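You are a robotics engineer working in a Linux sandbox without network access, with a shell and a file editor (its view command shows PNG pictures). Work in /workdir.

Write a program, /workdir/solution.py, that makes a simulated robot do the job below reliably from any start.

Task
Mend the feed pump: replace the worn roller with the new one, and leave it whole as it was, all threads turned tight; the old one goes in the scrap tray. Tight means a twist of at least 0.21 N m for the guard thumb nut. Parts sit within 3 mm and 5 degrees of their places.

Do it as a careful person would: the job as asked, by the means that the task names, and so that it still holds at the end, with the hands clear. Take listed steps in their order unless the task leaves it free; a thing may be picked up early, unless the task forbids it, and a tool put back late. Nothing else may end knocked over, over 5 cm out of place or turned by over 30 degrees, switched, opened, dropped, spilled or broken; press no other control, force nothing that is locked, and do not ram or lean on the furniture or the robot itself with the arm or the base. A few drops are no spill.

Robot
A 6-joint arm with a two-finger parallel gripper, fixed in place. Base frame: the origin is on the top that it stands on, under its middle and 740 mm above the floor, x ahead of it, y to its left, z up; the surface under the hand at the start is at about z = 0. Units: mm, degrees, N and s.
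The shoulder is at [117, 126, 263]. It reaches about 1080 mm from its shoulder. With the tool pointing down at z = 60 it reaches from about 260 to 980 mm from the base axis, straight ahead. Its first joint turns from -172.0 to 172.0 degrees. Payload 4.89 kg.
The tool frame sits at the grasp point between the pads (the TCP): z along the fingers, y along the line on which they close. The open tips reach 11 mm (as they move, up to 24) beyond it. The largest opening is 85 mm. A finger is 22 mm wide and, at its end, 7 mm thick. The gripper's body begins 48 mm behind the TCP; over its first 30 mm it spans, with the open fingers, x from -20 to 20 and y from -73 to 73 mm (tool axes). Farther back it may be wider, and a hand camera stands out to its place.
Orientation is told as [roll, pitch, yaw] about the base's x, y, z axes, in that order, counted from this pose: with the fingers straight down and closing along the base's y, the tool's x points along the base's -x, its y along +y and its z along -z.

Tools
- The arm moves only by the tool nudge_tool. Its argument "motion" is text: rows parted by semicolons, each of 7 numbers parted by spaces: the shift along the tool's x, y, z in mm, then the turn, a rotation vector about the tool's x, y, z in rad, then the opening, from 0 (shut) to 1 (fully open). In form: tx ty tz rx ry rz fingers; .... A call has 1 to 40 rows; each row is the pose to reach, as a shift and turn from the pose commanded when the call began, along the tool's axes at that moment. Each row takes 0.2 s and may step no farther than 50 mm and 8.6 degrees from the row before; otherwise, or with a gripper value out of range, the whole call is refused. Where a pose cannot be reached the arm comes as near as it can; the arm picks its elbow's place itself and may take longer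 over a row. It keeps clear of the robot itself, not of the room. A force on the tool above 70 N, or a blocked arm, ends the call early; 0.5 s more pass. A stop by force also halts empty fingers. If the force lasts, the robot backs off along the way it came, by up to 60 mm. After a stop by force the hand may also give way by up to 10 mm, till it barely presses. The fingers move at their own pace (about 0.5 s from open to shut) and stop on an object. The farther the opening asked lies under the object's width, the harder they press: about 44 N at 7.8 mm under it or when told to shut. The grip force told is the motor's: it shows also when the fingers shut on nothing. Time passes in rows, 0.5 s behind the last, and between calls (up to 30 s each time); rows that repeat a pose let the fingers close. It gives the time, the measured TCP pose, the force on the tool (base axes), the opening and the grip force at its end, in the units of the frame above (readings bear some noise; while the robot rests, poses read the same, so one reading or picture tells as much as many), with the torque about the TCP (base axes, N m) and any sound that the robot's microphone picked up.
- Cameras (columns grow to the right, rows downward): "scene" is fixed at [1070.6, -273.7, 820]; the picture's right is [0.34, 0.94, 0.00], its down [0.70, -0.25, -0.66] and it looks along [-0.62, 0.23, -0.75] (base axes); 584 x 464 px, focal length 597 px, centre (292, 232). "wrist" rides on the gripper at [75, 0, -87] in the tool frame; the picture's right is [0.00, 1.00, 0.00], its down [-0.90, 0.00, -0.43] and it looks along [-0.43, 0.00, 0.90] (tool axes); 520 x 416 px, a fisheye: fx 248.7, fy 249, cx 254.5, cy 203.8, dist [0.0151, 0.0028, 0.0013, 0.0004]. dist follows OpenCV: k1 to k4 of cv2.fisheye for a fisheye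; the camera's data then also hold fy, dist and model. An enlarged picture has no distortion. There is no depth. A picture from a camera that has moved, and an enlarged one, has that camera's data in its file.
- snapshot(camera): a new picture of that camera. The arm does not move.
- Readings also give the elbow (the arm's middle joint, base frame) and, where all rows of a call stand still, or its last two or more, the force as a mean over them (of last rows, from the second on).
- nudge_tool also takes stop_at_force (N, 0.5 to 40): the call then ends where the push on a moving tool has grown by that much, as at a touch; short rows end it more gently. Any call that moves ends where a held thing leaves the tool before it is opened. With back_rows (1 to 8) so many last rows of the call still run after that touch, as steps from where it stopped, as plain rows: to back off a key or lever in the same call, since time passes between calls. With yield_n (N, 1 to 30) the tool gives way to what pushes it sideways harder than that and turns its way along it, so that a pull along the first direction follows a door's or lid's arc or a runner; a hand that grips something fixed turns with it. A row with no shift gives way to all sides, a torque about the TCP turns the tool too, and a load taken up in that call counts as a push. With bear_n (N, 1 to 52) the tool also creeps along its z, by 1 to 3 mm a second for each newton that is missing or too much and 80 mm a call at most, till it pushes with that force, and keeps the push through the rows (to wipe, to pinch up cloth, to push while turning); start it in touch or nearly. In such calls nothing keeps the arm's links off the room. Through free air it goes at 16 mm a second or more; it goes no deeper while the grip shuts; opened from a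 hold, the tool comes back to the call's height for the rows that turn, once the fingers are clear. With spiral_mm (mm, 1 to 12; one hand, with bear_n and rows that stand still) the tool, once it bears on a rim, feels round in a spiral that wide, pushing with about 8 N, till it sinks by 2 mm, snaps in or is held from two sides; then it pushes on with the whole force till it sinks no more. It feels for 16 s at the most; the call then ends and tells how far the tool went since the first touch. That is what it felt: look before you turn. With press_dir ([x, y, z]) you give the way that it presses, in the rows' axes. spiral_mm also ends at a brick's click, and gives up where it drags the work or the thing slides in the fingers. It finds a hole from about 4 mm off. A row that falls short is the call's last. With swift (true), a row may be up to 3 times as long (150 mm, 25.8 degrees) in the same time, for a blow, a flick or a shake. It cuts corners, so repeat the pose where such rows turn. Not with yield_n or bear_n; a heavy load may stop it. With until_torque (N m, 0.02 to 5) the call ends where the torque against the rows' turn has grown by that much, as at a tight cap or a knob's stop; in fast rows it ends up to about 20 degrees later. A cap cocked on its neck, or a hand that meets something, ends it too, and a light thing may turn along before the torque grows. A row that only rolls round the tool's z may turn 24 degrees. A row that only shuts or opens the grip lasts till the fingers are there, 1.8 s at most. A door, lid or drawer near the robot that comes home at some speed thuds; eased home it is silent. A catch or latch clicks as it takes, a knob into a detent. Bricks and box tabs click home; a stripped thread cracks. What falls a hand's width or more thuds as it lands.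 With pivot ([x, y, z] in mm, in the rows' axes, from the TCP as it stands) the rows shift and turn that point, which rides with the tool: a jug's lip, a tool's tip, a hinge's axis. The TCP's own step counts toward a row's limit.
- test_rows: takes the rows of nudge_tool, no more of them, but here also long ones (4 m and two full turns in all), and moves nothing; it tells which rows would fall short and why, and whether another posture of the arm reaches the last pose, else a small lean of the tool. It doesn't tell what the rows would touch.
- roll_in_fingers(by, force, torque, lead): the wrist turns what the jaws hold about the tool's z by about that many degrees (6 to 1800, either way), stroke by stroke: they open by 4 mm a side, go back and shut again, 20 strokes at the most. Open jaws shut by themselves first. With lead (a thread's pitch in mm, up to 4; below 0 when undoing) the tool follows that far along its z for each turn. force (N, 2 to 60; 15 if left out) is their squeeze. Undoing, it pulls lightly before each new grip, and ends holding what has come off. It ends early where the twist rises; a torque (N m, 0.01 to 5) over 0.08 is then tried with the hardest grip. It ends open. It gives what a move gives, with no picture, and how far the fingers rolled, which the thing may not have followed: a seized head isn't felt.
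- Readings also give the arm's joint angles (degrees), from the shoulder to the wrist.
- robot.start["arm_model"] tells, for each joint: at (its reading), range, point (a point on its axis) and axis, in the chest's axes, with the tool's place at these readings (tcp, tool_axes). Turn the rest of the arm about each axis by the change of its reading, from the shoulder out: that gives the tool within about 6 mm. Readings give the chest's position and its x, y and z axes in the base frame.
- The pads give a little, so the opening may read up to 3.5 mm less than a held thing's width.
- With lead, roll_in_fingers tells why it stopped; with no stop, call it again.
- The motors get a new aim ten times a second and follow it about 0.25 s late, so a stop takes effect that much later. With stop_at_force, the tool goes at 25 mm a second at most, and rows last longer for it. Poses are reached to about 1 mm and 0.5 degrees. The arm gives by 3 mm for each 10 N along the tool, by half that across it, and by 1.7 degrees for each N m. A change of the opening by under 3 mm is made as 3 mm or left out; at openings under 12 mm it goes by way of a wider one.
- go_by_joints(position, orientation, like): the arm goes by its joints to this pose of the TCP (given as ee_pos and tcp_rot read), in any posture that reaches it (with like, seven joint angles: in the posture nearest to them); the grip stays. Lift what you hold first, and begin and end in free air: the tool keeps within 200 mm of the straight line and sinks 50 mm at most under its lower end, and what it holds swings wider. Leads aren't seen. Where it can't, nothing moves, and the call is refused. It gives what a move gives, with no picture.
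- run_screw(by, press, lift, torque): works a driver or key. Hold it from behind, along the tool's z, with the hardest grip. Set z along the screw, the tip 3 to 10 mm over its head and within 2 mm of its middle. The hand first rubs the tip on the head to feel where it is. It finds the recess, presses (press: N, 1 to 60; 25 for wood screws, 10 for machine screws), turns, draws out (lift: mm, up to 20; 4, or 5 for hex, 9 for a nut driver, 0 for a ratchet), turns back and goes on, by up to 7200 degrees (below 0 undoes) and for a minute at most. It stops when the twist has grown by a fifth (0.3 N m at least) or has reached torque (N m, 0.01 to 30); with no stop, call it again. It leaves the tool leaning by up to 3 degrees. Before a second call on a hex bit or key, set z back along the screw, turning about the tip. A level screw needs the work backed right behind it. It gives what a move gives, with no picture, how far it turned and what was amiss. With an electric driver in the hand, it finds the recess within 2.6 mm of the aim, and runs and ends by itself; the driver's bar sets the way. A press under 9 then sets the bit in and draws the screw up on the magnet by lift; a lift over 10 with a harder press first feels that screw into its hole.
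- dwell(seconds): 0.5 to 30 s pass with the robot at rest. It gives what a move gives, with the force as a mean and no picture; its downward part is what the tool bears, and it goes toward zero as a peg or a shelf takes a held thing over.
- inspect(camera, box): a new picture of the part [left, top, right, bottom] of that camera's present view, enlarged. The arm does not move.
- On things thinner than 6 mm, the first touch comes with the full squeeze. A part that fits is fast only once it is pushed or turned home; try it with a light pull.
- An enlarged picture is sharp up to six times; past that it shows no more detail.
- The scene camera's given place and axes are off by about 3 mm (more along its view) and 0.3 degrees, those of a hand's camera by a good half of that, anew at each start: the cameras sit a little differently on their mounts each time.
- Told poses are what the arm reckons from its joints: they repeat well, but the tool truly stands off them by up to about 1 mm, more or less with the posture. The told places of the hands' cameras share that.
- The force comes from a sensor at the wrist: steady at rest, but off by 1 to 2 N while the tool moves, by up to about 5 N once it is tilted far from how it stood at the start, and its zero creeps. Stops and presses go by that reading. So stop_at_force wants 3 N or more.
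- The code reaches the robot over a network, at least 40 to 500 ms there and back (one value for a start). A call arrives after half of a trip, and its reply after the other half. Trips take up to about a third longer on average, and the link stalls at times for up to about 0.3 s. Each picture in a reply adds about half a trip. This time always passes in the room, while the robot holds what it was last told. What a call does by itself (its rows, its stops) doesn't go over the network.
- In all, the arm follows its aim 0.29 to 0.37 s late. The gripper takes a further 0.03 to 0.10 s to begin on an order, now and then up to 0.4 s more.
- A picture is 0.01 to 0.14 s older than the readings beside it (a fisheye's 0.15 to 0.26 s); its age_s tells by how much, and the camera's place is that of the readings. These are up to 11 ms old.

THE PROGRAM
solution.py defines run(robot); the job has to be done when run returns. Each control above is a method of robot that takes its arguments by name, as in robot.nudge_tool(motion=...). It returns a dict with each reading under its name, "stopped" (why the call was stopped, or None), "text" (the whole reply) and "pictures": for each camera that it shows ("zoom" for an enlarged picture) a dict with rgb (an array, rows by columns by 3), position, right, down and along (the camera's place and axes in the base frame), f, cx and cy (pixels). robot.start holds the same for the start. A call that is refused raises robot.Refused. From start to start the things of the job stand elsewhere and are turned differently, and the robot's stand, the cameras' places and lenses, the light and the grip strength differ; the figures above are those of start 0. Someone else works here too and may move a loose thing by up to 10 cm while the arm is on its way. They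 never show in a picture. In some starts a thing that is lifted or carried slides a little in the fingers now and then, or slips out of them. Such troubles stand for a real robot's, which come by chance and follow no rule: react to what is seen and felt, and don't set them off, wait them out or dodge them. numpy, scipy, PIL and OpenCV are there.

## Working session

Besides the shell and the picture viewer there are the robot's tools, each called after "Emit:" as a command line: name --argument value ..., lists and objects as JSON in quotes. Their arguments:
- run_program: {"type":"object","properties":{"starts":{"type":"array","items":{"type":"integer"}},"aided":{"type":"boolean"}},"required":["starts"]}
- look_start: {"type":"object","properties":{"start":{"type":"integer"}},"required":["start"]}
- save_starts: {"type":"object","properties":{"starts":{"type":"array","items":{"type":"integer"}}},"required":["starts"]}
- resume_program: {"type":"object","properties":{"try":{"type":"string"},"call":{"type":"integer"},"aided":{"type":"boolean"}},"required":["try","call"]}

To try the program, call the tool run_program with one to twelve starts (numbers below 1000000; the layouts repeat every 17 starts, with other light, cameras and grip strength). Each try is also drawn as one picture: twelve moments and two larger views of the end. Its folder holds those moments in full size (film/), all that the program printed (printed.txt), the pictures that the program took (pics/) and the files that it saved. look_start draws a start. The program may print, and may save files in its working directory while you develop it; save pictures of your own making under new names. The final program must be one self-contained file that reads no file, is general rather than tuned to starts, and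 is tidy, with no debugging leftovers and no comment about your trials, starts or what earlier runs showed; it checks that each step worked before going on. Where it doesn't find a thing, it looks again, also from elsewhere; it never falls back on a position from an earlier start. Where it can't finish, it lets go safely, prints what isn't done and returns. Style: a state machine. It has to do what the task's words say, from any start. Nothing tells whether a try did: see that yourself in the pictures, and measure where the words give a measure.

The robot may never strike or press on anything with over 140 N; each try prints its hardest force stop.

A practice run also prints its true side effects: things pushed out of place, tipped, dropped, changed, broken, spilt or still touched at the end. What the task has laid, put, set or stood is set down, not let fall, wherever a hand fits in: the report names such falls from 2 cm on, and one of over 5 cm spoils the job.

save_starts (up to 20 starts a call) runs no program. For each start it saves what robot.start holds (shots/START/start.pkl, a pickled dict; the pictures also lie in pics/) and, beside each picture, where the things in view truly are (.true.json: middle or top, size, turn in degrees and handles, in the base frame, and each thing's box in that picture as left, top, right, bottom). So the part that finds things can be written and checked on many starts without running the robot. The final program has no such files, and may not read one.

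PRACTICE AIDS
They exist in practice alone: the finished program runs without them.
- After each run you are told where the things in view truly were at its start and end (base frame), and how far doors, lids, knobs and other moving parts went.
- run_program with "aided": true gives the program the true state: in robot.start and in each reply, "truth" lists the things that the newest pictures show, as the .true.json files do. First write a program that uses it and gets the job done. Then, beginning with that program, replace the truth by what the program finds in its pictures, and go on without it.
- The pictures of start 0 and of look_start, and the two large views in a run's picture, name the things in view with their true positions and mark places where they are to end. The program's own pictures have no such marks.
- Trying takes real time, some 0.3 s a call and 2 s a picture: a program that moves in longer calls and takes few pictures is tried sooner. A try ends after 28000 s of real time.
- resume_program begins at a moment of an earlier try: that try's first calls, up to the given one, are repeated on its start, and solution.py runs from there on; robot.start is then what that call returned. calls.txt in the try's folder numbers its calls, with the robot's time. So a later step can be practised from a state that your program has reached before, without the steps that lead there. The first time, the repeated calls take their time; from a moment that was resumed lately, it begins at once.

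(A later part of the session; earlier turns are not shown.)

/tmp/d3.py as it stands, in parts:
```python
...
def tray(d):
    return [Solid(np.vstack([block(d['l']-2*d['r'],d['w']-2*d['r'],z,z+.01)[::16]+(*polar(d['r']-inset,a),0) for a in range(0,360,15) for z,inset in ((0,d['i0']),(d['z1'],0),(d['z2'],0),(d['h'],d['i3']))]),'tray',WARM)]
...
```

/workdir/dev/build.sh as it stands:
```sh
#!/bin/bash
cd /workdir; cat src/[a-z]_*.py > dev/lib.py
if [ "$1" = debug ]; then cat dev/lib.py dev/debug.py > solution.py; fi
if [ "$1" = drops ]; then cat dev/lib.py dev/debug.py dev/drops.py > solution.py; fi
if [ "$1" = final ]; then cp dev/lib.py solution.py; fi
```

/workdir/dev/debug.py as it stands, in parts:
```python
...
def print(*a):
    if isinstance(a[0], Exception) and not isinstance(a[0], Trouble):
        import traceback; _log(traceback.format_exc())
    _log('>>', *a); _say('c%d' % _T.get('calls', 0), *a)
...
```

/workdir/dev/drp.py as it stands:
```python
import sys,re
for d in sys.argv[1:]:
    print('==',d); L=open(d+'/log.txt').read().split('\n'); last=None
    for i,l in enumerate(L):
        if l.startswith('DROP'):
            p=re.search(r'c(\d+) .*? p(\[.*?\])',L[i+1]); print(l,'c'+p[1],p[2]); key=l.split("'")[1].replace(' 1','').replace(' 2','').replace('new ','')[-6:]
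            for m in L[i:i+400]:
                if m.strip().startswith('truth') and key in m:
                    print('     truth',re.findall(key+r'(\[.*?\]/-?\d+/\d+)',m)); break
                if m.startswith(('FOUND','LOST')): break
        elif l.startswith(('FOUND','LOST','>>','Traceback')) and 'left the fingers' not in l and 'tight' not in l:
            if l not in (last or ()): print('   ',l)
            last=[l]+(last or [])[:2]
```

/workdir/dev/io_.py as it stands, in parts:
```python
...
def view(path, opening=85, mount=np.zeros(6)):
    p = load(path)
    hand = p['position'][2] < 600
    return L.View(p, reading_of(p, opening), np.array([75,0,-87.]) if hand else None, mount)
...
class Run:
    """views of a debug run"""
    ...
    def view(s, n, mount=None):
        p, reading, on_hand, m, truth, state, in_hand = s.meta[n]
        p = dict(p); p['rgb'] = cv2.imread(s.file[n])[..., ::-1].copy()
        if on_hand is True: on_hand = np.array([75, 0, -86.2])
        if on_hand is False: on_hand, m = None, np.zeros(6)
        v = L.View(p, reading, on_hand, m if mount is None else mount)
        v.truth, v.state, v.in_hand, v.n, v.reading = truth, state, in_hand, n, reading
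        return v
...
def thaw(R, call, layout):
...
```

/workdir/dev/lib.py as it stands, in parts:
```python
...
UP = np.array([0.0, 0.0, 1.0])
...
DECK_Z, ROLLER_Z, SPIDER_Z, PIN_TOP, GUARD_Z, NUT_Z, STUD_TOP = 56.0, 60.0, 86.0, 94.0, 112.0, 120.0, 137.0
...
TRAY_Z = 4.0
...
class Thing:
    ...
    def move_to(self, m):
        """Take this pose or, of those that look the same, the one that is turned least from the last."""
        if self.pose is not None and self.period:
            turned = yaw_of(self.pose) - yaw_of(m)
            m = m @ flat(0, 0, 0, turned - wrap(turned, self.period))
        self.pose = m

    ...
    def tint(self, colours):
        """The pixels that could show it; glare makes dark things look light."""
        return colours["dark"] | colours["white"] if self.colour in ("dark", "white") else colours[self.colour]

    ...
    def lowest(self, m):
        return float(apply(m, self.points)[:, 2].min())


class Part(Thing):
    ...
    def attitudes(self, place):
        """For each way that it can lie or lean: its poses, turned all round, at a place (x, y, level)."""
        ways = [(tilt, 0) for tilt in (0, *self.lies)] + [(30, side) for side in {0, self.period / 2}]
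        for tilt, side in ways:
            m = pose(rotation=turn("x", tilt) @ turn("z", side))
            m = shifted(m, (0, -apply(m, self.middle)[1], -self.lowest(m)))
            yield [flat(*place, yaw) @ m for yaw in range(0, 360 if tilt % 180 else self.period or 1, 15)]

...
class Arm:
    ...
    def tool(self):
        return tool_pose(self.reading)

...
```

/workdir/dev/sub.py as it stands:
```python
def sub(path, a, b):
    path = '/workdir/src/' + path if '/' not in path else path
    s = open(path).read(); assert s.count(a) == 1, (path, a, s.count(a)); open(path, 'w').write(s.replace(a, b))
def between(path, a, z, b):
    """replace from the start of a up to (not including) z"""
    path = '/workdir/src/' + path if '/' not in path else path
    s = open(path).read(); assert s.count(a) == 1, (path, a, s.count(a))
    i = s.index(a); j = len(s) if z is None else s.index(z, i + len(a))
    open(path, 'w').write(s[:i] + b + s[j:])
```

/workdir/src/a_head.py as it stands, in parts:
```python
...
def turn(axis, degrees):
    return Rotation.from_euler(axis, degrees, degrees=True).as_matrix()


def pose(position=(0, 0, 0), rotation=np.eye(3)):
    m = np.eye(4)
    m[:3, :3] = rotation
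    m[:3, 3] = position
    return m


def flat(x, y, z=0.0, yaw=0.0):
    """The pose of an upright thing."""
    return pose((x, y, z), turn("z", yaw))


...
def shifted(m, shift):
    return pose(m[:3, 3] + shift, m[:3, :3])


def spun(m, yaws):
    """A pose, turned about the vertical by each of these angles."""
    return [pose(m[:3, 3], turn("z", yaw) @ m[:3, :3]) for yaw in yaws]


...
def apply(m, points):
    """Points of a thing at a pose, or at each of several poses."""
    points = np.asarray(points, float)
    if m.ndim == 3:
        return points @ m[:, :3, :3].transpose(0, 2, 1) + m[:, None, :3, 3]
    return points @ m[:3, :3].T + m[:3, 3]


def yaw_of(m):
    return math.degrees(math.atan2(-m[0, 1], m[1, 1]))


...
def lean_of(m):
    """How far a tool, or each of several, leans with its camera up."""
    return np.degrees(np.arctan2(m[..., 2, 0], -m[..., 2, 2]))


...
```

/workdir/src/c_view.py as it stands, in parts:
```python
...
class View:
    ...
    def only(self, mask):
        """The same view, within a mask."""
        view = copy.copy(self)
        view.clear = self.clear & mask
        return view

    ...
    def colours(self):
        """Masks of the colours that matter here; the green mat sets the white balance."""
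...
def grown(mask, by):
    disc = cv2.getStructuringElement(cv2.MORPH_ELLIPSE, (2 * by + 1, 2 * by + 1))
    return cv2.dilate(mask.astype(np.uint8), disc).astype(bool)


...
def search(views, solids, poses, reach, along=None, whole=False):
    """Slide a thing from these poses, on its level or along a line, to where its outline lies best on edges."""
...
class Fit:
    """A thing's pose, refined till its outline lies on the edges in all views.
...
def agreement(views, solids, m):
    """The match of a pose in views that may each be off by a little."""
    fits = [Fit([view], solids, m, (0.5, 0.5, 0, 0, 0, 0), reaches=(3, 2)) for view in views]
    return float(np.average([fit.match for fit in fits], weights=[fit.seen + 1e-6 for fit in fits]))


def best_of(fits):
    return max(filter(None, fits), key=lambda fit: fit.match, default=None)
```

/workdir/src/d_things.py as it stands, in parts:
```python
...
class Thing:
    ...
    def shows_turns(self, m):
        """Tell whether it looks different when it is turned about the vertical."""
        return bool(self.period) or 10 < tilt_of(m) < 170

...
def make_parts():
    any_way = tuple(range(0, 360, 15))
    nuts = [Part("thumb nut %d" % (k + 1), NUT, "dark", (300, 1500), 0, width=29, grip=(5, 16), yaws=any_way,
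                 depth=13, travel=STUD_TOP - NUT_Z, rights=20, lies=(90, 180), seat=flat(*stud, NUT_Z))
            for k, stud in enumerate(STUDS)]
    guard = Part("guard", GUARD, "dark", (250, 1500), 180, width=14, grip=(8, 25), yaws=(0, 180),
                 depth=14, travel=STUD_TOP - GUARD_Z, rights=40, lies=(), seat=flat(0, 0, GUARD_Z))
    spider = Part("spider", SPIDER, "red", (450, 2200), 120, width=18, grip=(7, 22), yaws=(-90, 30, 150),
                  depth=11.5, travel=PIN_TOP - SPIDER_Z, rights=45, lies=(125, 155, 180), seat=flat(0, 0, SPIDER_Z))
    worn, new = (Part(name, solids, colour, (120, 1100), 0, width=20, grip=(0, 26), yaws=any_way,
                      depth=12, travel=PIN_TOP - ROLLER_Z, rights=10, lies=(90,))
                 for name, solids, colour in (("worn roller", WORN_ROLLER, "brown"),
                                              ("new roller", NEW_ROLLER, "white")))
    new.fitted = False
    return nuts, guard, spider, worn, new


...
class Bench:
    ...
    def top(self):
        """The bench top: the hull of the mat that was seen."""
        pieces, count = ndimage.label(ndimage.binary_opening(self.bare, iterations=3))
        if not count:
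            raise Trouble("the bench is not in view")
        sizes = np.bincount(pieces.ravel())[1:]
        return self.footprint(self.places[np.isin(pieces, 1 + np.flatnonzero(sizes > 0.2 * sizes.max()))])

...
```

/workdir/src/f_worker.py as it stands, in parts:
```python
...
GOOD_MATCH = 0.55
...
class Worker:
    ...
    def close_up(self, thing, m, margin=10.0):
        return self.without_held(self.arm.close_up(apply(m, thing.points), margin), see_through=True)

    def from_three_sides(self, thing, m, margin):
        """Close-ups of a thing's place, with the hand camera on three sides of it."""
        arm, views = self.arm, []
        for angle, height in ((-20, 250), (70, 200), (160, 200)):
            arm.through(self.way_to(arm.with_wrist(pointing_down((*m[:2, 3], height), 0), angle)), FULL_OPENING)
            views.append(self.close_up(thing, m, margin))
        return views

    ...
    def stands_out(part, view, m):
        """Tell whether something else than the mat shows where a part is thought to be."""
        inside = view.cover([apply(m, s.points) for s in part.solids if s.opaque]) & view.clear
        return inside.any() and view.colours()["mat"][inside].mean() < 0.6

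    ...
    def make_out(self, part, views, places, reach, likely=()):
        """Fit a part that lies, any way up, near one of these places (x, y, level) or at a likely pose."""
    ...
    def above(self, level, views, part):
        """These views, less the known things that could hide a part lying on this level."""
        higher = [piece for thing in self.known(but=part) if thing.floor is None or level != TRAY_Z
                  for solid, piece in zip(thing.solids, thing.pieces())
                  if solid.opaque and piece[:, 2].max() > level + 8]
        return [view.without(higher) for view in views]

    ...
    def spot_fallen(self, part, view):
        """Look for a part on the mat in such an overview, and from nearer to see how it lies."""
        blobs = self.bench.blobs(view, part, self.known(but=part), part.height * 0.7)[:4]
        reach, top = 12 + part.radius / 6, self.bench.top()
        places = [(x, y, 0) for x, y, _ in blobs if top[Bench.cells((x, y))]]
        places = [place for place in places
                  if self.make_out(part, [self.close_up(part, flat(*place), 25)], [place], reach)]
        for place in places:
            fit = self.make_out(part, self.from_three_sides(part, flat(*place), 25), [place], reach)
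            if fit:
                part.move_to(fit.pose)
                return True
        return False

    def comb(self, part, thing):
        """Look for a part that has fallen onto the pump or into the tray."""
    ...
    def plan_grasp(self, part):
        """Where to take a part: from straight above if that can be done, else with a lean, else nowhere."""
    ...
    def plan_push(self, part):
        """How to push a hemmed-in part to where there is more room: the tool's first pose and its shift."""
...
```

```bash
cd /workdir/dev; cat > /tmp/e.py <<'E'
from sub import *
between('f_worker.py','    def make_out(','    def above(','''    def make_out(self, part, views, places, reach):
        """Fit a part that lies, any way up, near one of these places (x, y, level)."""
        trials, tints = [], [grown(part.tint(view.colours()), 6) for view in views]
        for level in {place[2] for place in places}:
            tinted = [view.only(tint) for view, tint in zip(self.above(level, views, part), tints)]
            trials += [(*search(tinted, part.solids, poses, reach, whole=True), level)
                       for place in places if place[2] == level for poses in part.attitudes(place)]
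        trials.sort(key=lambda trial: -trial[1])
        return best_of(self.refine(part, views, m, level) for m, _, level in trials[:12])

    def refine(self, part, views, m, level):
        """Fit a part that lies about so on a level; a free tilt has to match clearly better."""
        views, fits = self.above(level, views, part), []
        resting, free = (4, 4, 6 * (level > TRAY_Z), 0, 0, 8), (4, 4, 6, 12, 12, 8)
        for play, handicap in ((resting, 0), (free, 0.08))[:len(views)]:
            fit = Fit(views, part.solids, m, play, pose(apply(m, part.middle)), reaches=(8, 6, 4, 3, 2, 2))
            fit.match = agreement(views, part.solids, fit.pose) - handicap
            if (fit.match > GOOD_MATCH + 0.07 * (len(views) > 1) and fit.seen > 0.35
                    and part.lowest(fit.pose) > min(level, DECK_Z) - 2
                    and any(self.stands_out(part, view, fit.pose) for view in views)):
                fits.append(fit)
        return best_of(fits)

''')
between('f_worker.py','    def comb(self','    def overviews','''    def comb(self, part, thing):
        """Look for a part that has fallen onto its seat, onto the pump or into the tray."""
        views, fit = self.from_three_sides(thing, thing.pose, 14), None
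        spots, levels = [(-30, 0), (30, 0)], [TRAY_Z]
        if thing is self.pump:
            seats = [shifted(thing.pose @ part.seat, lift * UP) for lift in (0, 7)]
            fit = best_of(self.refine(part, views, seat, seat[2, 3]) for seat in seats)
            spots = product((-66, 0, 66), (-35, 35))
            levels = np.arange(DECK_Z + 2, part.seat[2, 3] + part.travel + 7, 13)
        if not fit or fit.match < 0.8:
            places = [(*apply(thing.pose, (x, y, 0))[:2], level) for x, y in spots for level in levels]
            fit = best_of([fit, self.make_out(part, views, places, 36)])
        if fit:
            part.move_to(fit.pose)
        return bool(fit)

''')
E
PYTHONPATH=. python3 /tmp/e.py; ./build.sh
cat > /tmp/t.py <<'E'
import sys,time; sys.path.insert(0,'/workdir/dev')
from io_ import *
np.set_printoptions(suppress=True, precision=1, linewidth=200)
def lying(p,x,y,tilt,yaw):
    m=L.pose(rotation=L.turn('x',tilt)); m=L.shifted(m,(0,-L.apply(m,p.middle)[1],-p.lowest(m))); return L.flat(x,y,0,yaw)@m
ims=[]
for run,lay,c,name,pl in (('016_start34',0,240,'new roller',(604.6,-80.1,90,-44)),('016_start37',3,430,'spider',(433.7,4.1,124,-20))):
    R=Run('../runs/'+run); k=min(k for k in R.dbg['saves'] if k>=c); job=thaw(R,k,lay); p=[q for q in job.parts if q.name==name][0]; job.in_hand=None
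    ns=sorted(n for n in R.file if n>k and R.meta[n][1]['ee_pos'][2]<260)[:3]
    p.pose=job.make_out(p,[R.view(n) for n in ns],[(pl[0],pl[1],0)],15).pose
    t=time.time(); g=job.plan_grasp(p); print(name,L.apply(p.pose,p.middle),'grasp',g,time.time()-t)
    t=time.time(); tool,shift=job.plan_push(p); print(tool[:3,3],L.yaw_of(tool),L.lean_of(tool),shift,time.time()-t)
E
python3 /tmp/t.py 2>&1 | tail
```

```text
new roller [604.6 -80.1  10. ] grasp None 0.502173900604248
[ 595.3 -115.2   29.8] -15.000000000000002 40.0 [12.4 46.4  0. ] 0.2521195411682129
Traceback (most recent call last):
  File "/tmp/t.py", line 10, in <module>
    p.pose=job.make_out(p,[R.view(n) for n in ns],[(pl[0],pl[1],0)],15).pose
           ^^^^^^^^^^^^^^^^^^^^^^^^^^^^^^^^^^^^^^^^^^^^^^^^^^^^^^^^^^^^^^^^^
AttributeError: 'NoneType' object has no attribute 'pose'
```

```bash
cd /workdir/dev; sed -i 's/<260)\[:3\]/<260 and np.hypot(*np.subtract(R.meta[n][1]["ee_pos"][:2],pl[:2]))<30)[:3]; print(ns)/' /tmp/t.py; python3 /tmp/t.py 2>&1 | tail
```

```text
[248, 250, 252]
new roller [604.6 -80.1  10. ] grasp None 0.572946310043335
[ 595.3 -115.2   29.8] -15.000000000000002 40.0 [12.4 46.4  0. ] 0.2859921455383301
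[436, 438, 440]
Traceback (most recent call last):
  File "/tmp/t.py", line 10, in <module>
    p.pose=job.make_out(p,[R.view(n) for n in ns],[(pl[0],pl[1],0)],15).pose
           ^^^^^^^^^^^^^^^^^^^^^^^^^^^^^^^^^^^^^^^^^^^^^^^^^^^^^^^^^^^^^^^^^
AttributeError: 'NoneType' object has no attribute 'pose'
```

```bash
cd /workdir/dev; sed -n '/^DROP (.spider/,/^FOUND/p' ../runs/016_start37/log.txt | grep -v "match 0.[0-4]" | cut -c1-150 | awk 'NR<4 || /  c4/ || /match 0.[6-9]/' | head -50
```

```text
DROP ('spider', False)
    c429 t644 n13  p[409.6, -203.8, 192.1] r[0.1, 0.1, 25.9] F[0.7, -0.6, -0.5] Tz -0.01 w25.7 j6 -75 
    c430 t645 n1  p[409.6, -203.5, 192.1] r[0.1, 0.1, 25.9] F[0.5, -0.6, -0.6] Tz 0.00 w0.0 j6 -75 
    c431 t647 n2  p[409.6, -203.5, 192.0] r[0.1, 0.1, 25.9] F[0.4, -0.4, -0.5] Tz 0.00 w84.8 j6 -75 
    c432 t650 n10  p[387.0, -158.6, 379.8] r[-0.1, 0.3, -26.4] F[-0.2, -0.7, -0.8] Tz -0.02 w85.1 j6 -21 
      fit#730 spider pic434 match 0.89 seen 1.00 p [426.   -5.8  19.1] yaw -36.7 tilt 125.0 moved [-0.8  0.2  0. ] 
      fit#731 spider pic434 match 0.89 seen 1.00 p [426.   -5.8  19.1] yaw -36.7 tilt 125.0 moved [0. 0. 0.] 
    c435 t654 n8  p[423.5, -0.1, 250.0] r[0.0, 0.1, -1.5] F[0.3, -0.7, -0.1] Tz 0.01 w84.8 j6 -20 
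    c437 t657 n14  p[422.5, -0.2, 199.6] r[-0.2, -0.1, -91.6] F[0.5, -0.5, 0.0] Tz 0.00 w84.8 j6 70 
    c439 t661 n15  p[422.7, -0.0, 199.7] r[0.0, -0.1, 178.3] F[0.2, -1.0, -0.2] Tz 0.01 w84.8 j6 160 
    c441 t669 n18  p[237.8, -307.5, 380.5] r[0.0, 0.3, -26.4] F[0.7, -0.6, -0.4] Tz 0.00 w84.8 j6 -56 
      fit#770 spider pic443 match 0.81 seen 1.00 p [424.9  -7.   19.1] yaw -36.9 tilt 125.0 moved [-0.6  1.1  0. ] 
      fit#771 spider pic443 match 0.81 seen 1.00 p [424.9  -7.   19.1] yaw -36.9 tilt 125.0 moved [-0. -0.  0.] 
      fit#772 spider pic443 match 0.63 seen 1.00 p [424.4  -7.9  22.9] yaw -39.0 tilt 155.0 moved [ 1.   0.4 -0. ] 
      fit#773 spider pic443 match 0.63 seen 1.00 p [424.5  -7.9  22.9] yaw -39.0 tilt 155.0 moved [0. 0. 0.] 
    c444 t674 n12  p[423.6, 2.6, 250.0] r[-0.1, 0.1, -1.1] F[0.2, -0.3, -0.7] Tz 0.00 w84.8 j6 -20 
    c446 t678 n14  p[423.8, 3.0, 199.6] r[-0.1, -0.1, -91.0] F[0.4, -1.1, -0.3] Tz 0.01 w84.8 j6 70 
    c448 t681 n15  p[423.6, 2.5, 200.1] r[-0.1, 0.0, 178.7] F[0.4, -0.5, -0.4] Tz 0.01 w84.8 j6 160 
      fit#778 spider pic445 match 0.65 seen 1.00 p [426.5  -5.4  19.1] yaw -36.4 tilt 125.0 moved [-0.1  0.4  0. ] 
      fit#779 spider pic445 match 0.76 seen 1.00 p [426.5  -5.5  19.1] yaw -36.4 tilt 125.0 moved [ 0.  -0.1  0. ] 
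      fit#780 spider pic447 match 0.66 seen 1.00 p [426.5  -5.3  19.1] yaw -36.4 tilt 125.0 moved [0.  0.1 0. ] 
      fit#781 spider pic449 match 0.74 seen 1.00 p [426.6  -5.2  19.1] yaw -36.4 tilt 125.0 moved [0.1 0.2 0. ] 
      fit#782 spider pic445 match 0.84 seen 1.00 p [426.5  -5.6  18.6] yaw -36.3 tilt 123.7 moved [-0.2  0.2 -0.4] 
      fit#783 spider pic445 match 0.88 seen 1.00 p [426.5  -5.7  18.6] yaw -36.3 tilt 123.7 moved [ 0.  -0.1  0. ] 
      fit#784 spider pic447 match 0.86 seen 1.00 p [426.4  -5.6  18.6] yaw -36.3 tilt 123.7 moved [-0. -0.  0.] 
      fit#785 spider pic449 match 0.91 seen 1.00 p [426.4  -5.4  18.6] yaw -36.3 tilt 123.7 moved [-0.   0.2  0. ] 
```

```bash
cd /workdir/dev; cat > /tmp/e.py <<'E'
from sub import *
sub('f_worker.py','''        resting, free = (4''','''        m = search(views, part.solids, spun(m, range(-6, 7, 3) if part.shows_turns(m) else (0,)), 4)[0]
        resting, free = (4''')
sub('f_worker.py','''        reach, top = 12 + part.radius / 6, self.bench.top()
''','''        top = self.bench.top()
''')
sub('f_worker.py','[self.close_up(part, flat(*place), 25)], [place], reach)]','[self.close_up(part, flat(*place), 35)], [place])]')
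sub('f_worker.py','self.from_three_sides(part, flat(*place), 25), [place], reach)','self.from_three_sides(part, flat(*place), 35), [place])')
sub('f_worker.py','def make_out(self, part, views, places, reach):','def make_out(self, part, views, places):')
sub('f_worker.py','poses, reach, whole=True)','poses, 35, whole=True)')
sub('f_worker.py','self.make_out(part, views, places, 36)','self.make_out(part, views, places)')
sub('d_things.py','lies=(125, 155, 180)','lies=(124, 155, 180)')
E
PYTHONPATH=. python3 /tmp/e.py; ./build.sh; sed -i 's/,0)\],15)/,0)])/; s/    p.pose=job.make_out(\(.*\)).pose/    f=job.make_out(\1); p.pose=f.pose; print(f.match)/' /tmp/t.py;  python3 /tmp/t.py 2>&1 | tail
```

```text
[248, 250, 252]
0.9455808826933935
new roller [604.6 -80.1  10. ] grasp None 0.4897806644439697
[ 595.3 -115.2   29.8] -15.000000000000002 40.0 [12.4 46.4  0. ] 0.24376320838928223
[436, 438, 440]
0.8404876355716395
spider [433.8   4.1  11. ] grasp None 4.940028667449951
[402.4 -27.3  29.8] -45.000000000000014 40.0 [12.7 12.7  0. ] 0.24228882789611816
```

```bash
cd /workdir/dev; ./build.sh drops
```

```text
(no output)
```

Emit:
run_program --starts '[34,37,38,39]' --aided true

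```text
start 34: the program ran to its end; ended at 762 s after 444 calls; force stops 0; side effects: none; picture: runs/017_start34/film.png
truly, at the start (base frame, mm): feed pump drive middle [472.0, -46.0, 69.0], turned 53.0 degrees; roller middle [455.0, -33.0, 73.0], turned 53.0 degrees; roller middle [469.0, -66.0, 73.0], turned 53.0 degrees; roller middle [219.0, -200.0, 13.0], turned 17.0 degrees; rotor spider middle [467.0, -42.0, 97.0], turned 53.0 degrees; rotor guard middle [472.0, -46.0, 125.0], turned 53.0 degrees; guard thumb nut middle [432.0, -98.0, 128.0], turned 53.0 degrees; guard thumb nut middle [512.0, 7.0, 128.0], turned 53.0 degrees; worn roller middle [491.0, -38.0, 73.0], turned 53.0 degrees; scrap tray inside top [721.0, 2.0, 4.0], turned -151.0 degrees; feed pump leaflet middle [558.0, 235.0, 133.0], turned 13.0 degrees; scrap tray middle [721.0, 2.0, 15.0], turned -151.0 degrees
truly, at the end (base frame, mm): feed pump drive middle [471.0, -45.0, 69.0], turned 52.0 degrees; roller middle [454.0, -33.0, 73.0], turned 52.0 degrees; roller middle [468.0, -66.0, 73.0], turned 52.0 degrees; roller middle [490.0, -38.0, 73.0], turned 146.0 degrees; rotor spider middle [466.0, -42.0, 97.0], turned 52.0 degrees; rotor guard middle [470.0, -46.0, 124.0], turned 53.0 degrees; guard thumb nut middle [431.0, -98.0, 128.0], turned 135.0 degrees; guard thumb nut middle [511.0, 7.0, 128.0], turned -18.0 degrees; worn roller middle [721.0, 3.0, 17.0], turned 45.0 degrees; scrap tray inside top [721.0, 2.0, 4.0], turned -151.0 degrees; feed pump leaflet middle [558.0, 235.0, 133.0], turned 13.0 degrees; scrap tray middle [721.0, 2.0, 15.0], turned -151.0 degrees
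c76 the guard has left the fingers
c128 the spider has left the fingers
c171 the worn roller has left the fingers
c235 the new roller has left the fingers
c301 the guard has left the fingers
c357 the thumb nut 1 has left the fingers
c403 the thumb nut 1 is tight: 0.41 N m
c440 the thumb nut 2 is tight: 0.46 N m
c444 The pump is mended.

start 37: the program ran to its end; ended at 899 s after 506 calls; force stops 0; side effects: none; picture: runs/017_start37/film.png
truly, at the start (base frame, mm): feed pump drive middle [410.0, -203.0, 69.0], turned -4.0 degrees; roller middle [411.0, -182.0, 73.0], turned -4.0 degrees; roller middle [391.0, -212.0, 73.0], turned -4.0 degrees; roller middle [548.0, -118.0, 13.0], turned 121.0 degrees; rotor spider middle [410.0, -197.0, 97.0], turned -4.0 degrees; rotor guard middle [410.0, -203.0, 125.0], turned -4.0 degrees; guard thumb nut middle [344.0, -198.0, 128.0], turned -4.0 degrees; guard thumb nut middle [476.0, -207.0, 128.0], turned -4.0 degrees; worn roller middle [427.0, -214.0, 73.0], turned -4.0 degrees; scrap tray inside top [754.0, -127.0, 4.0], turned -18.0 degrees
truly, at the end (base frame, mm): feed pump drive middle [410.0, -202.0, 69.0], turned -4.0 degrees; roller middle [411.0, -182.0, 73.0], turned -4.0 degrees; roller middle [391.0, -212.0, 73.0], turned -4.0 degrees; roller middle [427.0, -214.0, 73.0], turned -59.0 degrees; rotor spider middle [460.0, -196.0, 76.0], turned 71.0 degrees; rotor guard middle [410.0, -203.0, 125.0], turned -4.0 degrees; guard thumb nut middle [600.0, -222.0, 8.0], turned 107.0 degrees; guard thumb nut middle [608.0, -220.0, 24.0], turned 36.0 degrees; worn roller middle [754.0, -127.0, 17.0], turned 19.0 degrees; scrap tray inside top [754.0, -127.0, 4.0], turned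 -18.0 degrees; scrap tray middle [754.0, -127.0, 15.0], turned -18.0 degrees; feed pump leaflet middle [565.0, 177.0, 133.0], turned 21.0 degrees
c58 the thumb nut 2 has left the fingers
c171 the guard has left the fingers
c264 the new roller has left the fingers
c302 the spider is not where it was
c341 the spider has left the fingers
c402 the thumb nut 1 is not where it was
c506 The pump is mended.

start 38: the program ran to its end; ended at 1014 s after 501 calls; force stops 0; side effects: none; picture: runs/017_start38/film.png
truly, at the start (base frame, mm): feed pump drive middle [472.0, -157.0, 69.0], turned 8.0 degrees; roller middle [469.0, -136.0, 73.0], turned 8.0 degrees; roller middle [456.0, -170.0, 73.0], turned 8.0 degrees; roller middle [273.0, -120.0, 13.0], turned -9.0 degrees; rotor spider middle [471.0, -152.0, 97.0], turned 8.0 degrees; rotor guard middle [472.0, -157.0, 125.0], turned 8.0 degrees; guard thumb nut middle [407.0, -166.0, 128.0], turned 8.0 degrees; guard thumb nut middle [538.0, -149.0, 128.0], turned 8.0 degrees; worn roller middle [492.0, -165.0, 73.0], turned 8.0 degrees; scrap tray inside top [735.0, -202.0, 4.0], turned -32.0 degrees; scrap tray middle [735.0, -202.0, 15.0], turned -32.0 degrees
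truly, at the end (base frame, mm): feed pump drive middle [472.0, -157.0, 69.0], turned 7.0 degrees; roller middle [469.0, -136.0, 73.0], turned 7.0 degrees; roller middle [455.0, -170.0, 73.0], turned 7.0 degrees; roller middle [491.0, -165.0, 73.0], turned -46.0 degrees; rotor spider middle [468.0, -160.0, 97.0], turned 127.0 degrees; rotor guard middle [471.0, -157.0, 124.0], turned 7.0 degrees; guard thumb nut middle [406.0, -165.0, 128.0], turned -150.0 degrees; guard thumb nut middle [537.0, -148.0, 128.0], turned 36.0 degrees; worn roller middle [735.0, -201.0, 13.0], turned -166.0 degrees; scrap tray inside top [735.0, -202.0, 4.0], turned -32.0 degrees; scrap tray middle [735.0, -202.0, 15.0], turned -32.0 degrees; feed pump leaflet middle [667.0, 117.0, 133.0], turned -14.0 degrees
c35 the thumb nut 1 has left the fingers
c84 the thumb nut 2 has left the fingers
c145 the spider has left the fingers
c188 the worn roller has left the fingers
c307 the spider has left the fingers
c389 the thumb nut 1 has left the fingers
c432 the thumb nut 1 is tight: 0.42 N m
c446 the thumb nut 2 has left the fingers
c497 the thumb nut 2 is tight: 0.47 N m
c501 The pump is mended.

start 39: the program ran to its end; ended at 863 s after 523 calls; force stops 0; side effects: none; picture: runs/017_start39/film.png
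truly, at the start (base frame, mm): feed pump drive middle [520.0, -151.0, 69.0], turned -48.0 degrees; roller middle [535.0, -137.0, 73.0], turned -48.0 degrees; roller middle [500.0, -144.0, 73.0], turned -48.0 degrees; roller middle [324.0, -273.0, 13.0], turned 86.0 degrees; rotor spider middle [524.0, -147.0, 97.0], turned -48.0 degrees; rotor guard middle [520.0, -151.0, 125.0], turned -48.0 degrees; guard thumb nut middle [475.0, -102.0, 128.0], turned -48.0 degrees; guard thumb nut middle [564.0, -200.0, 128.0], turned -48.0 degrees; worn roller middle [524.0, -171.0, 73.0], turned -48.0 degrees; scrap tray inside top [773.0, -50.0, 4.0], turned 19.0 degrees; feed pump leaflet middle [571.0, 193.0, 133.0], turned 4.0 degrees
truly, at the end (base frame, mm): feed pump drive middle [520.0, -151.0, 69.0], turned -48.0 degrees; roller middle [535.0, -137.0, 73.0], turned -48.0 degrees; roller middle [499.0, -145.0, 73.0], turned -48.0 degrees; roller middle [524.0, -171.0, 73.0], turned 37.0 degrees; rotor spider middle [523.0, -147.0, 97.0], turned -47.0 degrees; rotor guard middle [520.0, -151.0, 124.0], turned -47.0 degrees; guard thumb nut middle [475.0, -102.0, 128.0], turned -29.0 degrees; guard thumb nut middle [564.0, -200.0, 128.0], turned 56.0 degrees; worn roller middle [774.0, -51.0, 17.0], turned -27.0 degrees; scrap tray inside top [773.0, -50.0, 4.0], turned 19.0 degrees; scrap tray middle [773.0, -50.0, 15.0], turned 19.0 degrees; feed pump leaflet middle [571.0, 193.0, 133.0], turned 4.0 degrees
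c37 the thumb nut 1 has left the fingers
c54 the thumb nut 1 is not where it was
c102 the thumb nut 2 has left the fingers
c142 the guard has left the fingers
c196 the spider has left the fingers
c314 the spider has left the fingers
c360 the guard has left the fingers
c409 the thumb nut 1 has left the fingers
c461 the thumb nut 1 is tight: 0.43 N m
c475 the thumb nut 2 has left the fingers
c519 the thumb nut 2 is tight: 0.40 N m
c523 The pump is mended.
```

```bash
cd /workdir && ls runs | tail -20 && wc -l src/*.py && python3 dev/drp.py runs/017_start37
```

```text
014_start6
014_start7
014_start8
014_start9
015_start20
015_start26
015_start27
015_start29
015_start30
015_start31
015_start32
015_start33
016_start34
016_start35
016_start36
016_start37
017_start34
017_start37
017_start38
017_start39
   99 src/a_head.py
  129 src/b_shapes.py
  283 src/c_view.py
  258 src/d_things.py
  218 src/e_arm.py
  408 src/f_worker.py
  387 src/g_job.py
 1782 total
== runs/017_start37
DROP ('thumb nut 2', True) c57 [593.7, -162.4, 191.6]
     truth ['[600, -222, 8]/107/0', '[608, -220, 24]/36/0']
    LOST thumb nut 2
DROP ('guard', True) c170 [410.0, -203.0, 192.2]
     truth ['[409, -202, 125]/-4/0']
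    FOUND guard [ 408.9 -203.2  128.4] tilt 0 yaw -4
DROP ('new roller', False) c263 [517.6, -142.5, 192.5]
     truth ['[547, -118, 13]/179/0']
    FOUND new roller [ 547.2 -119.    13. ] tilt 0 yaw 2
    >> the spider is not where it was
    FOUND spider [498.8 -51.7  14.5] tilt 0 yaw 55
DROP ('spider', False) c340 [409.5, -203.8, 192.1]
     truth ['[460, -196, 76]/71/88']
    LOST spider
    >> the thumb nut 1 is not where it was
    LOST thumb nut 1
    >> The pump is mended.
```

```bash
cd /workdir && cat src/g_job.py
```

```text
# ---------------------------------------------------------------- the job

PITCH = 1.25
THREAD = 8.0  # how high a nut sits over its seat at the start of the thread
TIGHT = 0.40  # N m, with a margin over what is asked
MOST_VISITS = 10  # of one state for one part


class Job(Worker):
    """The state machine. Each state does one step, checks it and returns the next state."""

    def __init__(self, robot):
        super().__init__(robot)
        self.to_remove = [*self.nuts, self.guard, self.spider, self.worn]
        self.to_fit = [self.new, self.spider, self.guard, *self.nuts]
        self.surveyed = False
        self.sought = None  # the thing that has to be found again

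    # ---- finding

    def survey(self):
        """Find the pump, the tray and the new roller, and map the free places."""
        start, bench = self.robot.start, self.bench
        views = [View(start["pictures"]["scene"], start)]
        rough = bench.blobs(views[0], self.pump, [], DECK_Z) + bench.blobs(self.arm.lens, self.pump, [], DECK_Z)
        missing = [self.pump, self.tray, self.new]
        for view in self.overviews(np.array(rough[0][:2]) if rough else self.arm.aim[:2, 3]):
            views.append(view)
            missing = [thing for thing in missing if not self.spot(thing, view)]
            if not missing and len(views) > 3:
                bench.observe(views, self.known())
                return self.calibrate
        print("not found yet:", ", ".join(thing.name for thing in missing))
        return self.survey

    def calibrate(self):
        """Look at the pump from three sides, which tells how the hand camera really sits."""
        arm, pump, solids = self.arm, self.pump, self.shape_of(self.pump)
        views = self.from_three_sides(pump, pump.pose, 14)
        near = search(views[:1], solids, [pump.pose], 8)[0]
        fit = Fit(views, solids, near, mount=arm.mount, reaches=(10, 8, 6, 4, 3, 2, 2))
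        either_way = (fit.pose, fit.pose @ flat(0, 0, 0, 180))
        pump.pose = max(either_way, key=lambda m: Fit(views, solids, m, reaches=(2,)).match)
        if min(agreement([view], solids, pump.pose) for view in views) < GOOD_MATCH:
            return self.survey
        arm.mount, self.surveyed = fit.mount, True
        return self.choose

    def find_again(self):
        """Search for a thing that is not where it was: near there first, then all over the bench."""
        thing = self.pump if self.sought in self.parts and self.sought.fitted else self.sought
        loose, last = thing in self.parts, thing.pose[:3, 3]
        for middle, under in ((last, self.pump), (self.pump.pose[:3, 3], self.tray)):
            for k, view in enumerate(self.overviews(middle)):
                if self.spot_fallen(thing, view) if loose else self.spot(thing, view):
                    self.bench.observe([view], self.known(), around=thing.pose[:3, 3])
                    return self.choose
                if loose and k == 2 and self.comb(thing, under):
                    seat = self.pump.pose @ thing.seat
                    if thing in self.nuts and apart(thing.pose, seat) < 3 and tilt_of(thing.pose) < 5:
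                        thing.fitted, thing.lift = True, thing.pose[2, 3] - NUT_Z
                    return self.choose
        return self.find_again

    def tell_worn(self):
        """See which of the three rollers is the brown one."""
        arm, pump = self.arm, self.pump
        arm.through(self.way_to(pointing_down((*pump.pose[:2, 3], CARRY_Z), yaw_of(arm.aim))), 60)
        self.look_again(pump)
        view, warmth = self.close_up(pump, pump.pose), []
        for pin in PINS:
            face = [(*np.add(pin, polar(7, a)), SPIDER_Z) for a in range(0, 360, 20)]
            red, _, blue = np.median(view.read(view.rgb, view.project(apply(pump.pose, face))), axis=0)
            warmth.append(math.log((red + 8) / (blue + 8)))
        *sound, worn = np.argsort(warmth)
        if warmth[worn] - warmth[sound[1]] < 0.15:
            raise Trouble("no roller looks worn")
        self.worn.seat = self.new.seat = flat(*PINS[worn], ROLLER_Z, PIN_ANGLES[worn])
        pump.solids = DRIVE + [s for k in sound for s in placed(NEW_ROLLER[:1], flat(*PINS[k], ROLLER_Z))]
        return self.choose

    # ---- what comes next

    def choose(self):
        """Pick the next step from what is still to do."""
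        if not self.to_remove and not self.to_fit:
            return self.finish
        part = self.part = (self.to_remove or self.to_fit)[0]
        if self.in_hand is not None:
            if part.fitted:
                return self.release
            if part is self.worn:
                return self.scrap
            return self.slip_on if not self.to_remove and self.held_plainly() else self.park
        if not part.fitted:
            return self.fetch
        if not self.to_remove:
            return self.screw_on if part in self.nuts else self.check_seat
        if part.seat is None:
            return self.tell_worn
        return self.unscrew if part in self.nuts else self.lift_off

    def release(self):
        self.let_go()
        return self.choose

    # ---- taking apart

    def grip_nut(self, angle):
        """Take hold of the nut on its stud, with the wrist at this angle."""
        nut = self.part
        self.known()
        self.reach_for(nut, self.arm.with_wrist(nut.pose @ nut.plain_holds()[0], angle))
        self.take_hold(nut)

    def swing_back(self, axis, angle, z):
        """Rows that open the fingers, turn the wrist to an angle at a height, and shut them again."""
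        arm, wide = self.arm, 38.0
        here = pointing_down((*axis, z), yaw_of(arm.aim))
        back = arm.leg(here, arm.with_wrist(here, angle))
        return [(here, 0), (here, wide)] + [(m, wide) for m in back + back[-1:]] + [(back[-1], 0)]

    def stroke(self, start, angle, roll=23.0):
        """Rows that turn a held nut till the wrist is at an angle, following its thread."""
        end = self.arm.with_wrist(start, angle)
        spin = self.arm.spin(start, end)
        return [(m, 0) for m in self.arm.leg(start, shifted(end, PITCH * spin / 360 * UP), spin=spin, roll=roll)]

    def unscrew(self):
        """Turn a nut off stroke by stroke; a light pull after each tells whether it is free."""
        arm, nut = self.arm, self.part
        self.grip_nut(WRIST_LIMIT)
        axis, rows = arm.aim[:2, 3], []
        for _ in range(14):
            rows += self.stroke(rows[-1][0] if rows else arm.aim, -WRIST_LIMIT)
            level = rows[-1][0][2, 3]
            stopped = arm.follow(rows + [(shifted(rows[-1][0], 2.2 * UP), 0)] * 2)
            arm.check_grip(stopped)
            if stopped:
                break
            if arm.tool[2, 3] > level + 1.3:
                nut.fitted, nut.pose = False, None
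                if not arm.feel(14 * UP, 9):
                    return self.park
                nut.fitted = True
            rows = self.swing_back(axis, WRIST_LIMIT, level)
        self.let_go()
        raise Trouble("the %s does not come off" % nut.name)

    def lift_off(self):
        """Draw the guard, the spider or the worn roller off its studs or pins."""
        part = self.part
        self.known()
        grasp = self.plan_grasp(part)
        if grasp is None:
            raise Trouble("the fingers cannot get at the %s" % part.name)
        self.reach_for(part, grasp)
        self.take_hold(part)
        part.fitted, part.pose, part.first_hold = False, None, yaw_of(np.linalg.inv(self.in_hand))
        if self.arm.feel((part.travel + 4) * UP, 15):
            self.let_go()
            part.fitted = True
            raise Trouble("the %s sticks" % part.name)
        return self.choose

    def park(self):
        """Set the held part down, for later or to take it anew."""
        self.put_down()
        if self.part in self.to_remove and self.part is not self.worn and tilt_of(self.part.pose) < 1:
            self.to_remove.remove(self.part)
        return self.choose

    def scrap(self):
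        """Set the worn roller down in the middle of the tray."""
        arm, part, tray = self.arm, self.part, self.tray
        tools = tray.pose @ np.array(spun(self.hanging(TRAY_Z), range(0, 360, 15)))
        place = self.roomiest(tools, part.opening, self.room(but=tray))
        if place is None:
            raise Trouble("the tray is out of reach")
        over_tray = np.linalg.inv(tray.pose) @ place
        arm.through(self.way_to(at_height(place, CARRY_Z)))
        self.look_again(tray, 14)
        arm.move(shifted(tray.pose @ over_tray, 40 * UP))
        self.look_again(tray)
        self.set_down(TRAY_Z)
        self.to_remove.remove(part)
        return self.choose

    # ---- putting together

    def fetch(self):
        """Pick a loose part up."""
        part, grasp = self.part, self.plan_grasp(self.part)
        if grasp is None:
            return self.push_free
        self.reach_for(part, grasp)
        self.take_hold(part)
        raised, part.pose = part.lowest(part.pose) > 2, None
        if raised and self.arm.feel((part.travel + 4) * UP, 15):
            self.let_go()
            raise Missing(part)
        return self.choose

    def seat_for_tool(self, turned):
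        """The tool pose that puts the held part on its seat, with the tool turned about this far on the pump."""
        part = self.part
        seat = self.pump.pose @ part.seat
        yaw = yaw_of(self.pump.pose) + turned
        if part.period:
            yaw -= wrap(yaw_of(pointing_down((0, 0, 0), yaw) @ self.in_hand) - yaw_of(seat), part.period)
        tool = pointing_down((0, 0, 0), yaw)
        return shifted(tool, seat[:3, 3] - (tool @ self.in_hand)[:3, 3])

    def above_seat(self):
        """How high the held part's foot is over its seat."""
        return (self.arm.tool @ self.in_hand)[2, 3] - self.part.seat[2, 3]

    def plan_fitting(self):
        """The tool's pose that fits the held part, turned as it was before if that can be."""
        arm, part = self.arm, self.part
        seat = self.pump.pose @ part.seat
        if part in self.nuts:
            return arm.with_wrist(seat @ part.plain_holds()[0], -WRIST_LIMIT)
        holds = part.plain_holds(None if part.period else (0, 180))
        as_before = [part.period and abs(wrap(yaw_of(hold @ self.in_hand))) < 30 for hold in holds]
        tool = self.roomiest(seat @ holds, part.opening, self.room(wary=False), 100.0 * np.array(as_before, bool))
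        if tool is None:
            raise Trouble("the fingers cannot get at the seat of the %s" % part.name)
        return tool

    def lower_onto_seat(self):
        """Lower the held part and ease it past its chamfers; tell whether it went on."""
        arm, part = self.arm, self.part
        home = THREAD + 2 if part in self.nuts else 2
        for twist, force in ((0, 5), (1.3, 6), (-2.6, 6)) if part.period else ((0, 5), (0, 9)):
            if twist:
                arm.follow([(arm.aim @ flat(0, 0, 0, twist), 0)])
            arm.feel(-(self.above_seat() + 3) * UP, force, step=3)
            if self.above_seat() > home:
                self.watch_held()
            if self.above_seat() < home:
                return True
        return False

    def slip_on(self):
        """Put the held part over its pins or studs and lower it; if it won't go, take it anew."""
        arm, part = self.arm, self.part
        first = self.plan_fitting()
        turned = yaw_of(first) - yaw_of(self.pump.pose)
        arm.through(self.way_to(at_height(self.seat_for_tool(turned), max(CARRY_Z, first[2, 3] + part.travel + 14))))
        self.look_again(self.pump)
        arm.move(shifted(self.seat_for_tool(turned), (part.travel + 14) * UP))
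        for offset in [(0, 0)] * 2 + [polar(1.6, a) for a in (0, 180, 90, 270)]:
            if not self.watch_held() or not self.held_plainly():
                return self.park
            self.look_again(self.pump, 4)
            arm.settle(shifted(self.seat_for_tool(turned), (*offset, part.travel + 4)))
            if self.lower_onto_seat():
                break
            arm.feel((part.travel + 5 - self.above_seat()) * UP, 15)
        else:
            return self.park
        part.fitted = True
        if part in self.nuts:
            return self.screw_on
        self.let_go()
        return self.check_seat

    def screw_on(self):
        """Run the nut down its stud."""
        arm, nut = self.arm, self.part
        if self.in_hand is None:
            self.grip_nut(-WRIST_LIMIT)
        axis = (self.pump.pose @ nut.seat)[:2, 3]
        arm.move(pointing_down(arm.aim[:3, 3] - 0.6 * UP, yaw_of(arm.aim)))
        for _ in range(12):
            if arm.follow(self.stroke(arm.aim, WRIST_LIMIT, 23 if self.above_seat() > 1.5 else 12), until_torque=0.12):
                return self.tighten
            grip = NUT_Z + self.above_seat() + nut.grip_height
            rows = self.swing_back(axis, -WRIST_LIMIT, grip)
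            arm.follow([(arm.aim, rows[1][1])] + rows[1:])
            self.in_hand = pose((0, 0, nut.grip_height), DOWN)
        self.let_go()
        raise Trouble("the %s does not take the thread" % nut.name)

    def tighten(self):
        """Turn the nut in small steps till the twist, read at rest, is enough."""
        arm, nut = self.arm, self.part
        arm.check_grip()
        if arm.wrist > WRIST_LIMIT - 50:
            arm.follow(self.swing_back(arm.aim[:2, 3], arm.wrist - 90, arm.aim[2, 3]))
        for _ in range(16):
            step = 6 if arm.twist < TIGHT - 0.2 else 3
            arm.follow([(pose(arm.aim[:3, 3], turn("z", -step) @ arm.aim[:3, :3]), 0)])
            if arm.twist >= TIGHT:
                print("the %s is tight: %.2f N m" % (nut.name, arm.twist))
                self.let_go()
                return self.check_seat
        arm.follow(self.swing_back(arm.aim[:2, 3], -WRIST_LIMIT, arm.aim[2, 3]))
        return self.screw_on

    def check_seat(self):
        """See that the part lies on its seat."""
        part = self.part
        seat = self.pump.pose @ part.seat
        view = self.close_up(part, seat)
        fit = Fit([view], part.solids, search([view], part.solids, [seat], 3)[0],
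                  (2, 2, 2, 0, 0, 3 if part.period else 0), reaches=(6, 4, 3, 2))
        if fit.match < 0.5 or np.linalg.norm((fit.pose - seat)[:3, 3]) > 3:
            raise Trouble("the %s is not on its seat" % part.name)
        self.to_fit.remove(part)
        return self.choose

    def finish(self):
        self.withdraw()
        print("The pump is mended.")
        return None

    # ---- when a step fails

    def retrieve(self):
        """Look for a part that has left the fingers."""
        arm, part = self.arm, self.part
        part.fitted, part.pose, self.in_hand = False, arm.tool @ self.in_hand, None
        arm.move(at_height(arm.aim, max(arm.aim[2, 3], CARRY_Z)), FULL_OPENING)
        self.sought = part
        return self.find_again

    def push_free(self):
        """Push a part that the fingers cannot get round to a place with more room."""
        arm, part = self.arm, self.part
        tool, shift = self.plan_push(part)
        arm.through(self.way_to(shifted(tool, 40 * UP)), PUSH_OPENING)
        if not arm.feel(-40 * UP, 5):
            arm.feel(shift, 8)
            part.pose = shifted(part.pose, shift)
        arm.move(shifted(arm.aim, 40 * UP))
        self.sought = part
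        return self.find_again

    def give_up(self):
        """Put down what is held, take the hand clear and tell what is left to do."""
        for step in (self.put_aside, self.let_go_below, self.withdraw):
            try:
                step()
            except Exception as trouble:
                print(trouble)
        for part in self.to_remove:
            print("NOT DONE: the %s is not taken off" % part.name)
        for part in self.to_fit:
            print("NOT DONE: the %s is not fitted" % part.name)
        return None

    def put_aside(self):
        if self.in_hand is not None and not self.part.fitted:
            self.put_down()

    def let_go_below(self):
        """Lower what is still held onto whatever is under it, and let go."""
        if self.in_hand is not None:
            self.arm.feel(-self.arm.aim[2, 3] * UP, 4)
            self.let_go()

    def withdraw(self):
        self.arm.move(at_height(self.arm.aim, max(self.arm.aim[2, 3], 260)))

    def run(self):
        state, visits = self.survey, Counter()
        while state:
            visits[state, self.part] += 1
            if visits[state, self.part] > MOST_VISITS * (10 if state == self.choose else 1):
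                state = self.give_up
            try:
                state = state()
            except Dropped:
                print("the %s has left the fingers" % self.part.name)
                state = self.retrieve
            except Missing as trouble:
                print(trouble)
                self.sought, state = trouble.thing, self.find_again
            except Exception as trouble:
                print(trouble)
                state = self.choose if self.surveyed else self.survey


def run(robot):
    Job(robot).run()
```

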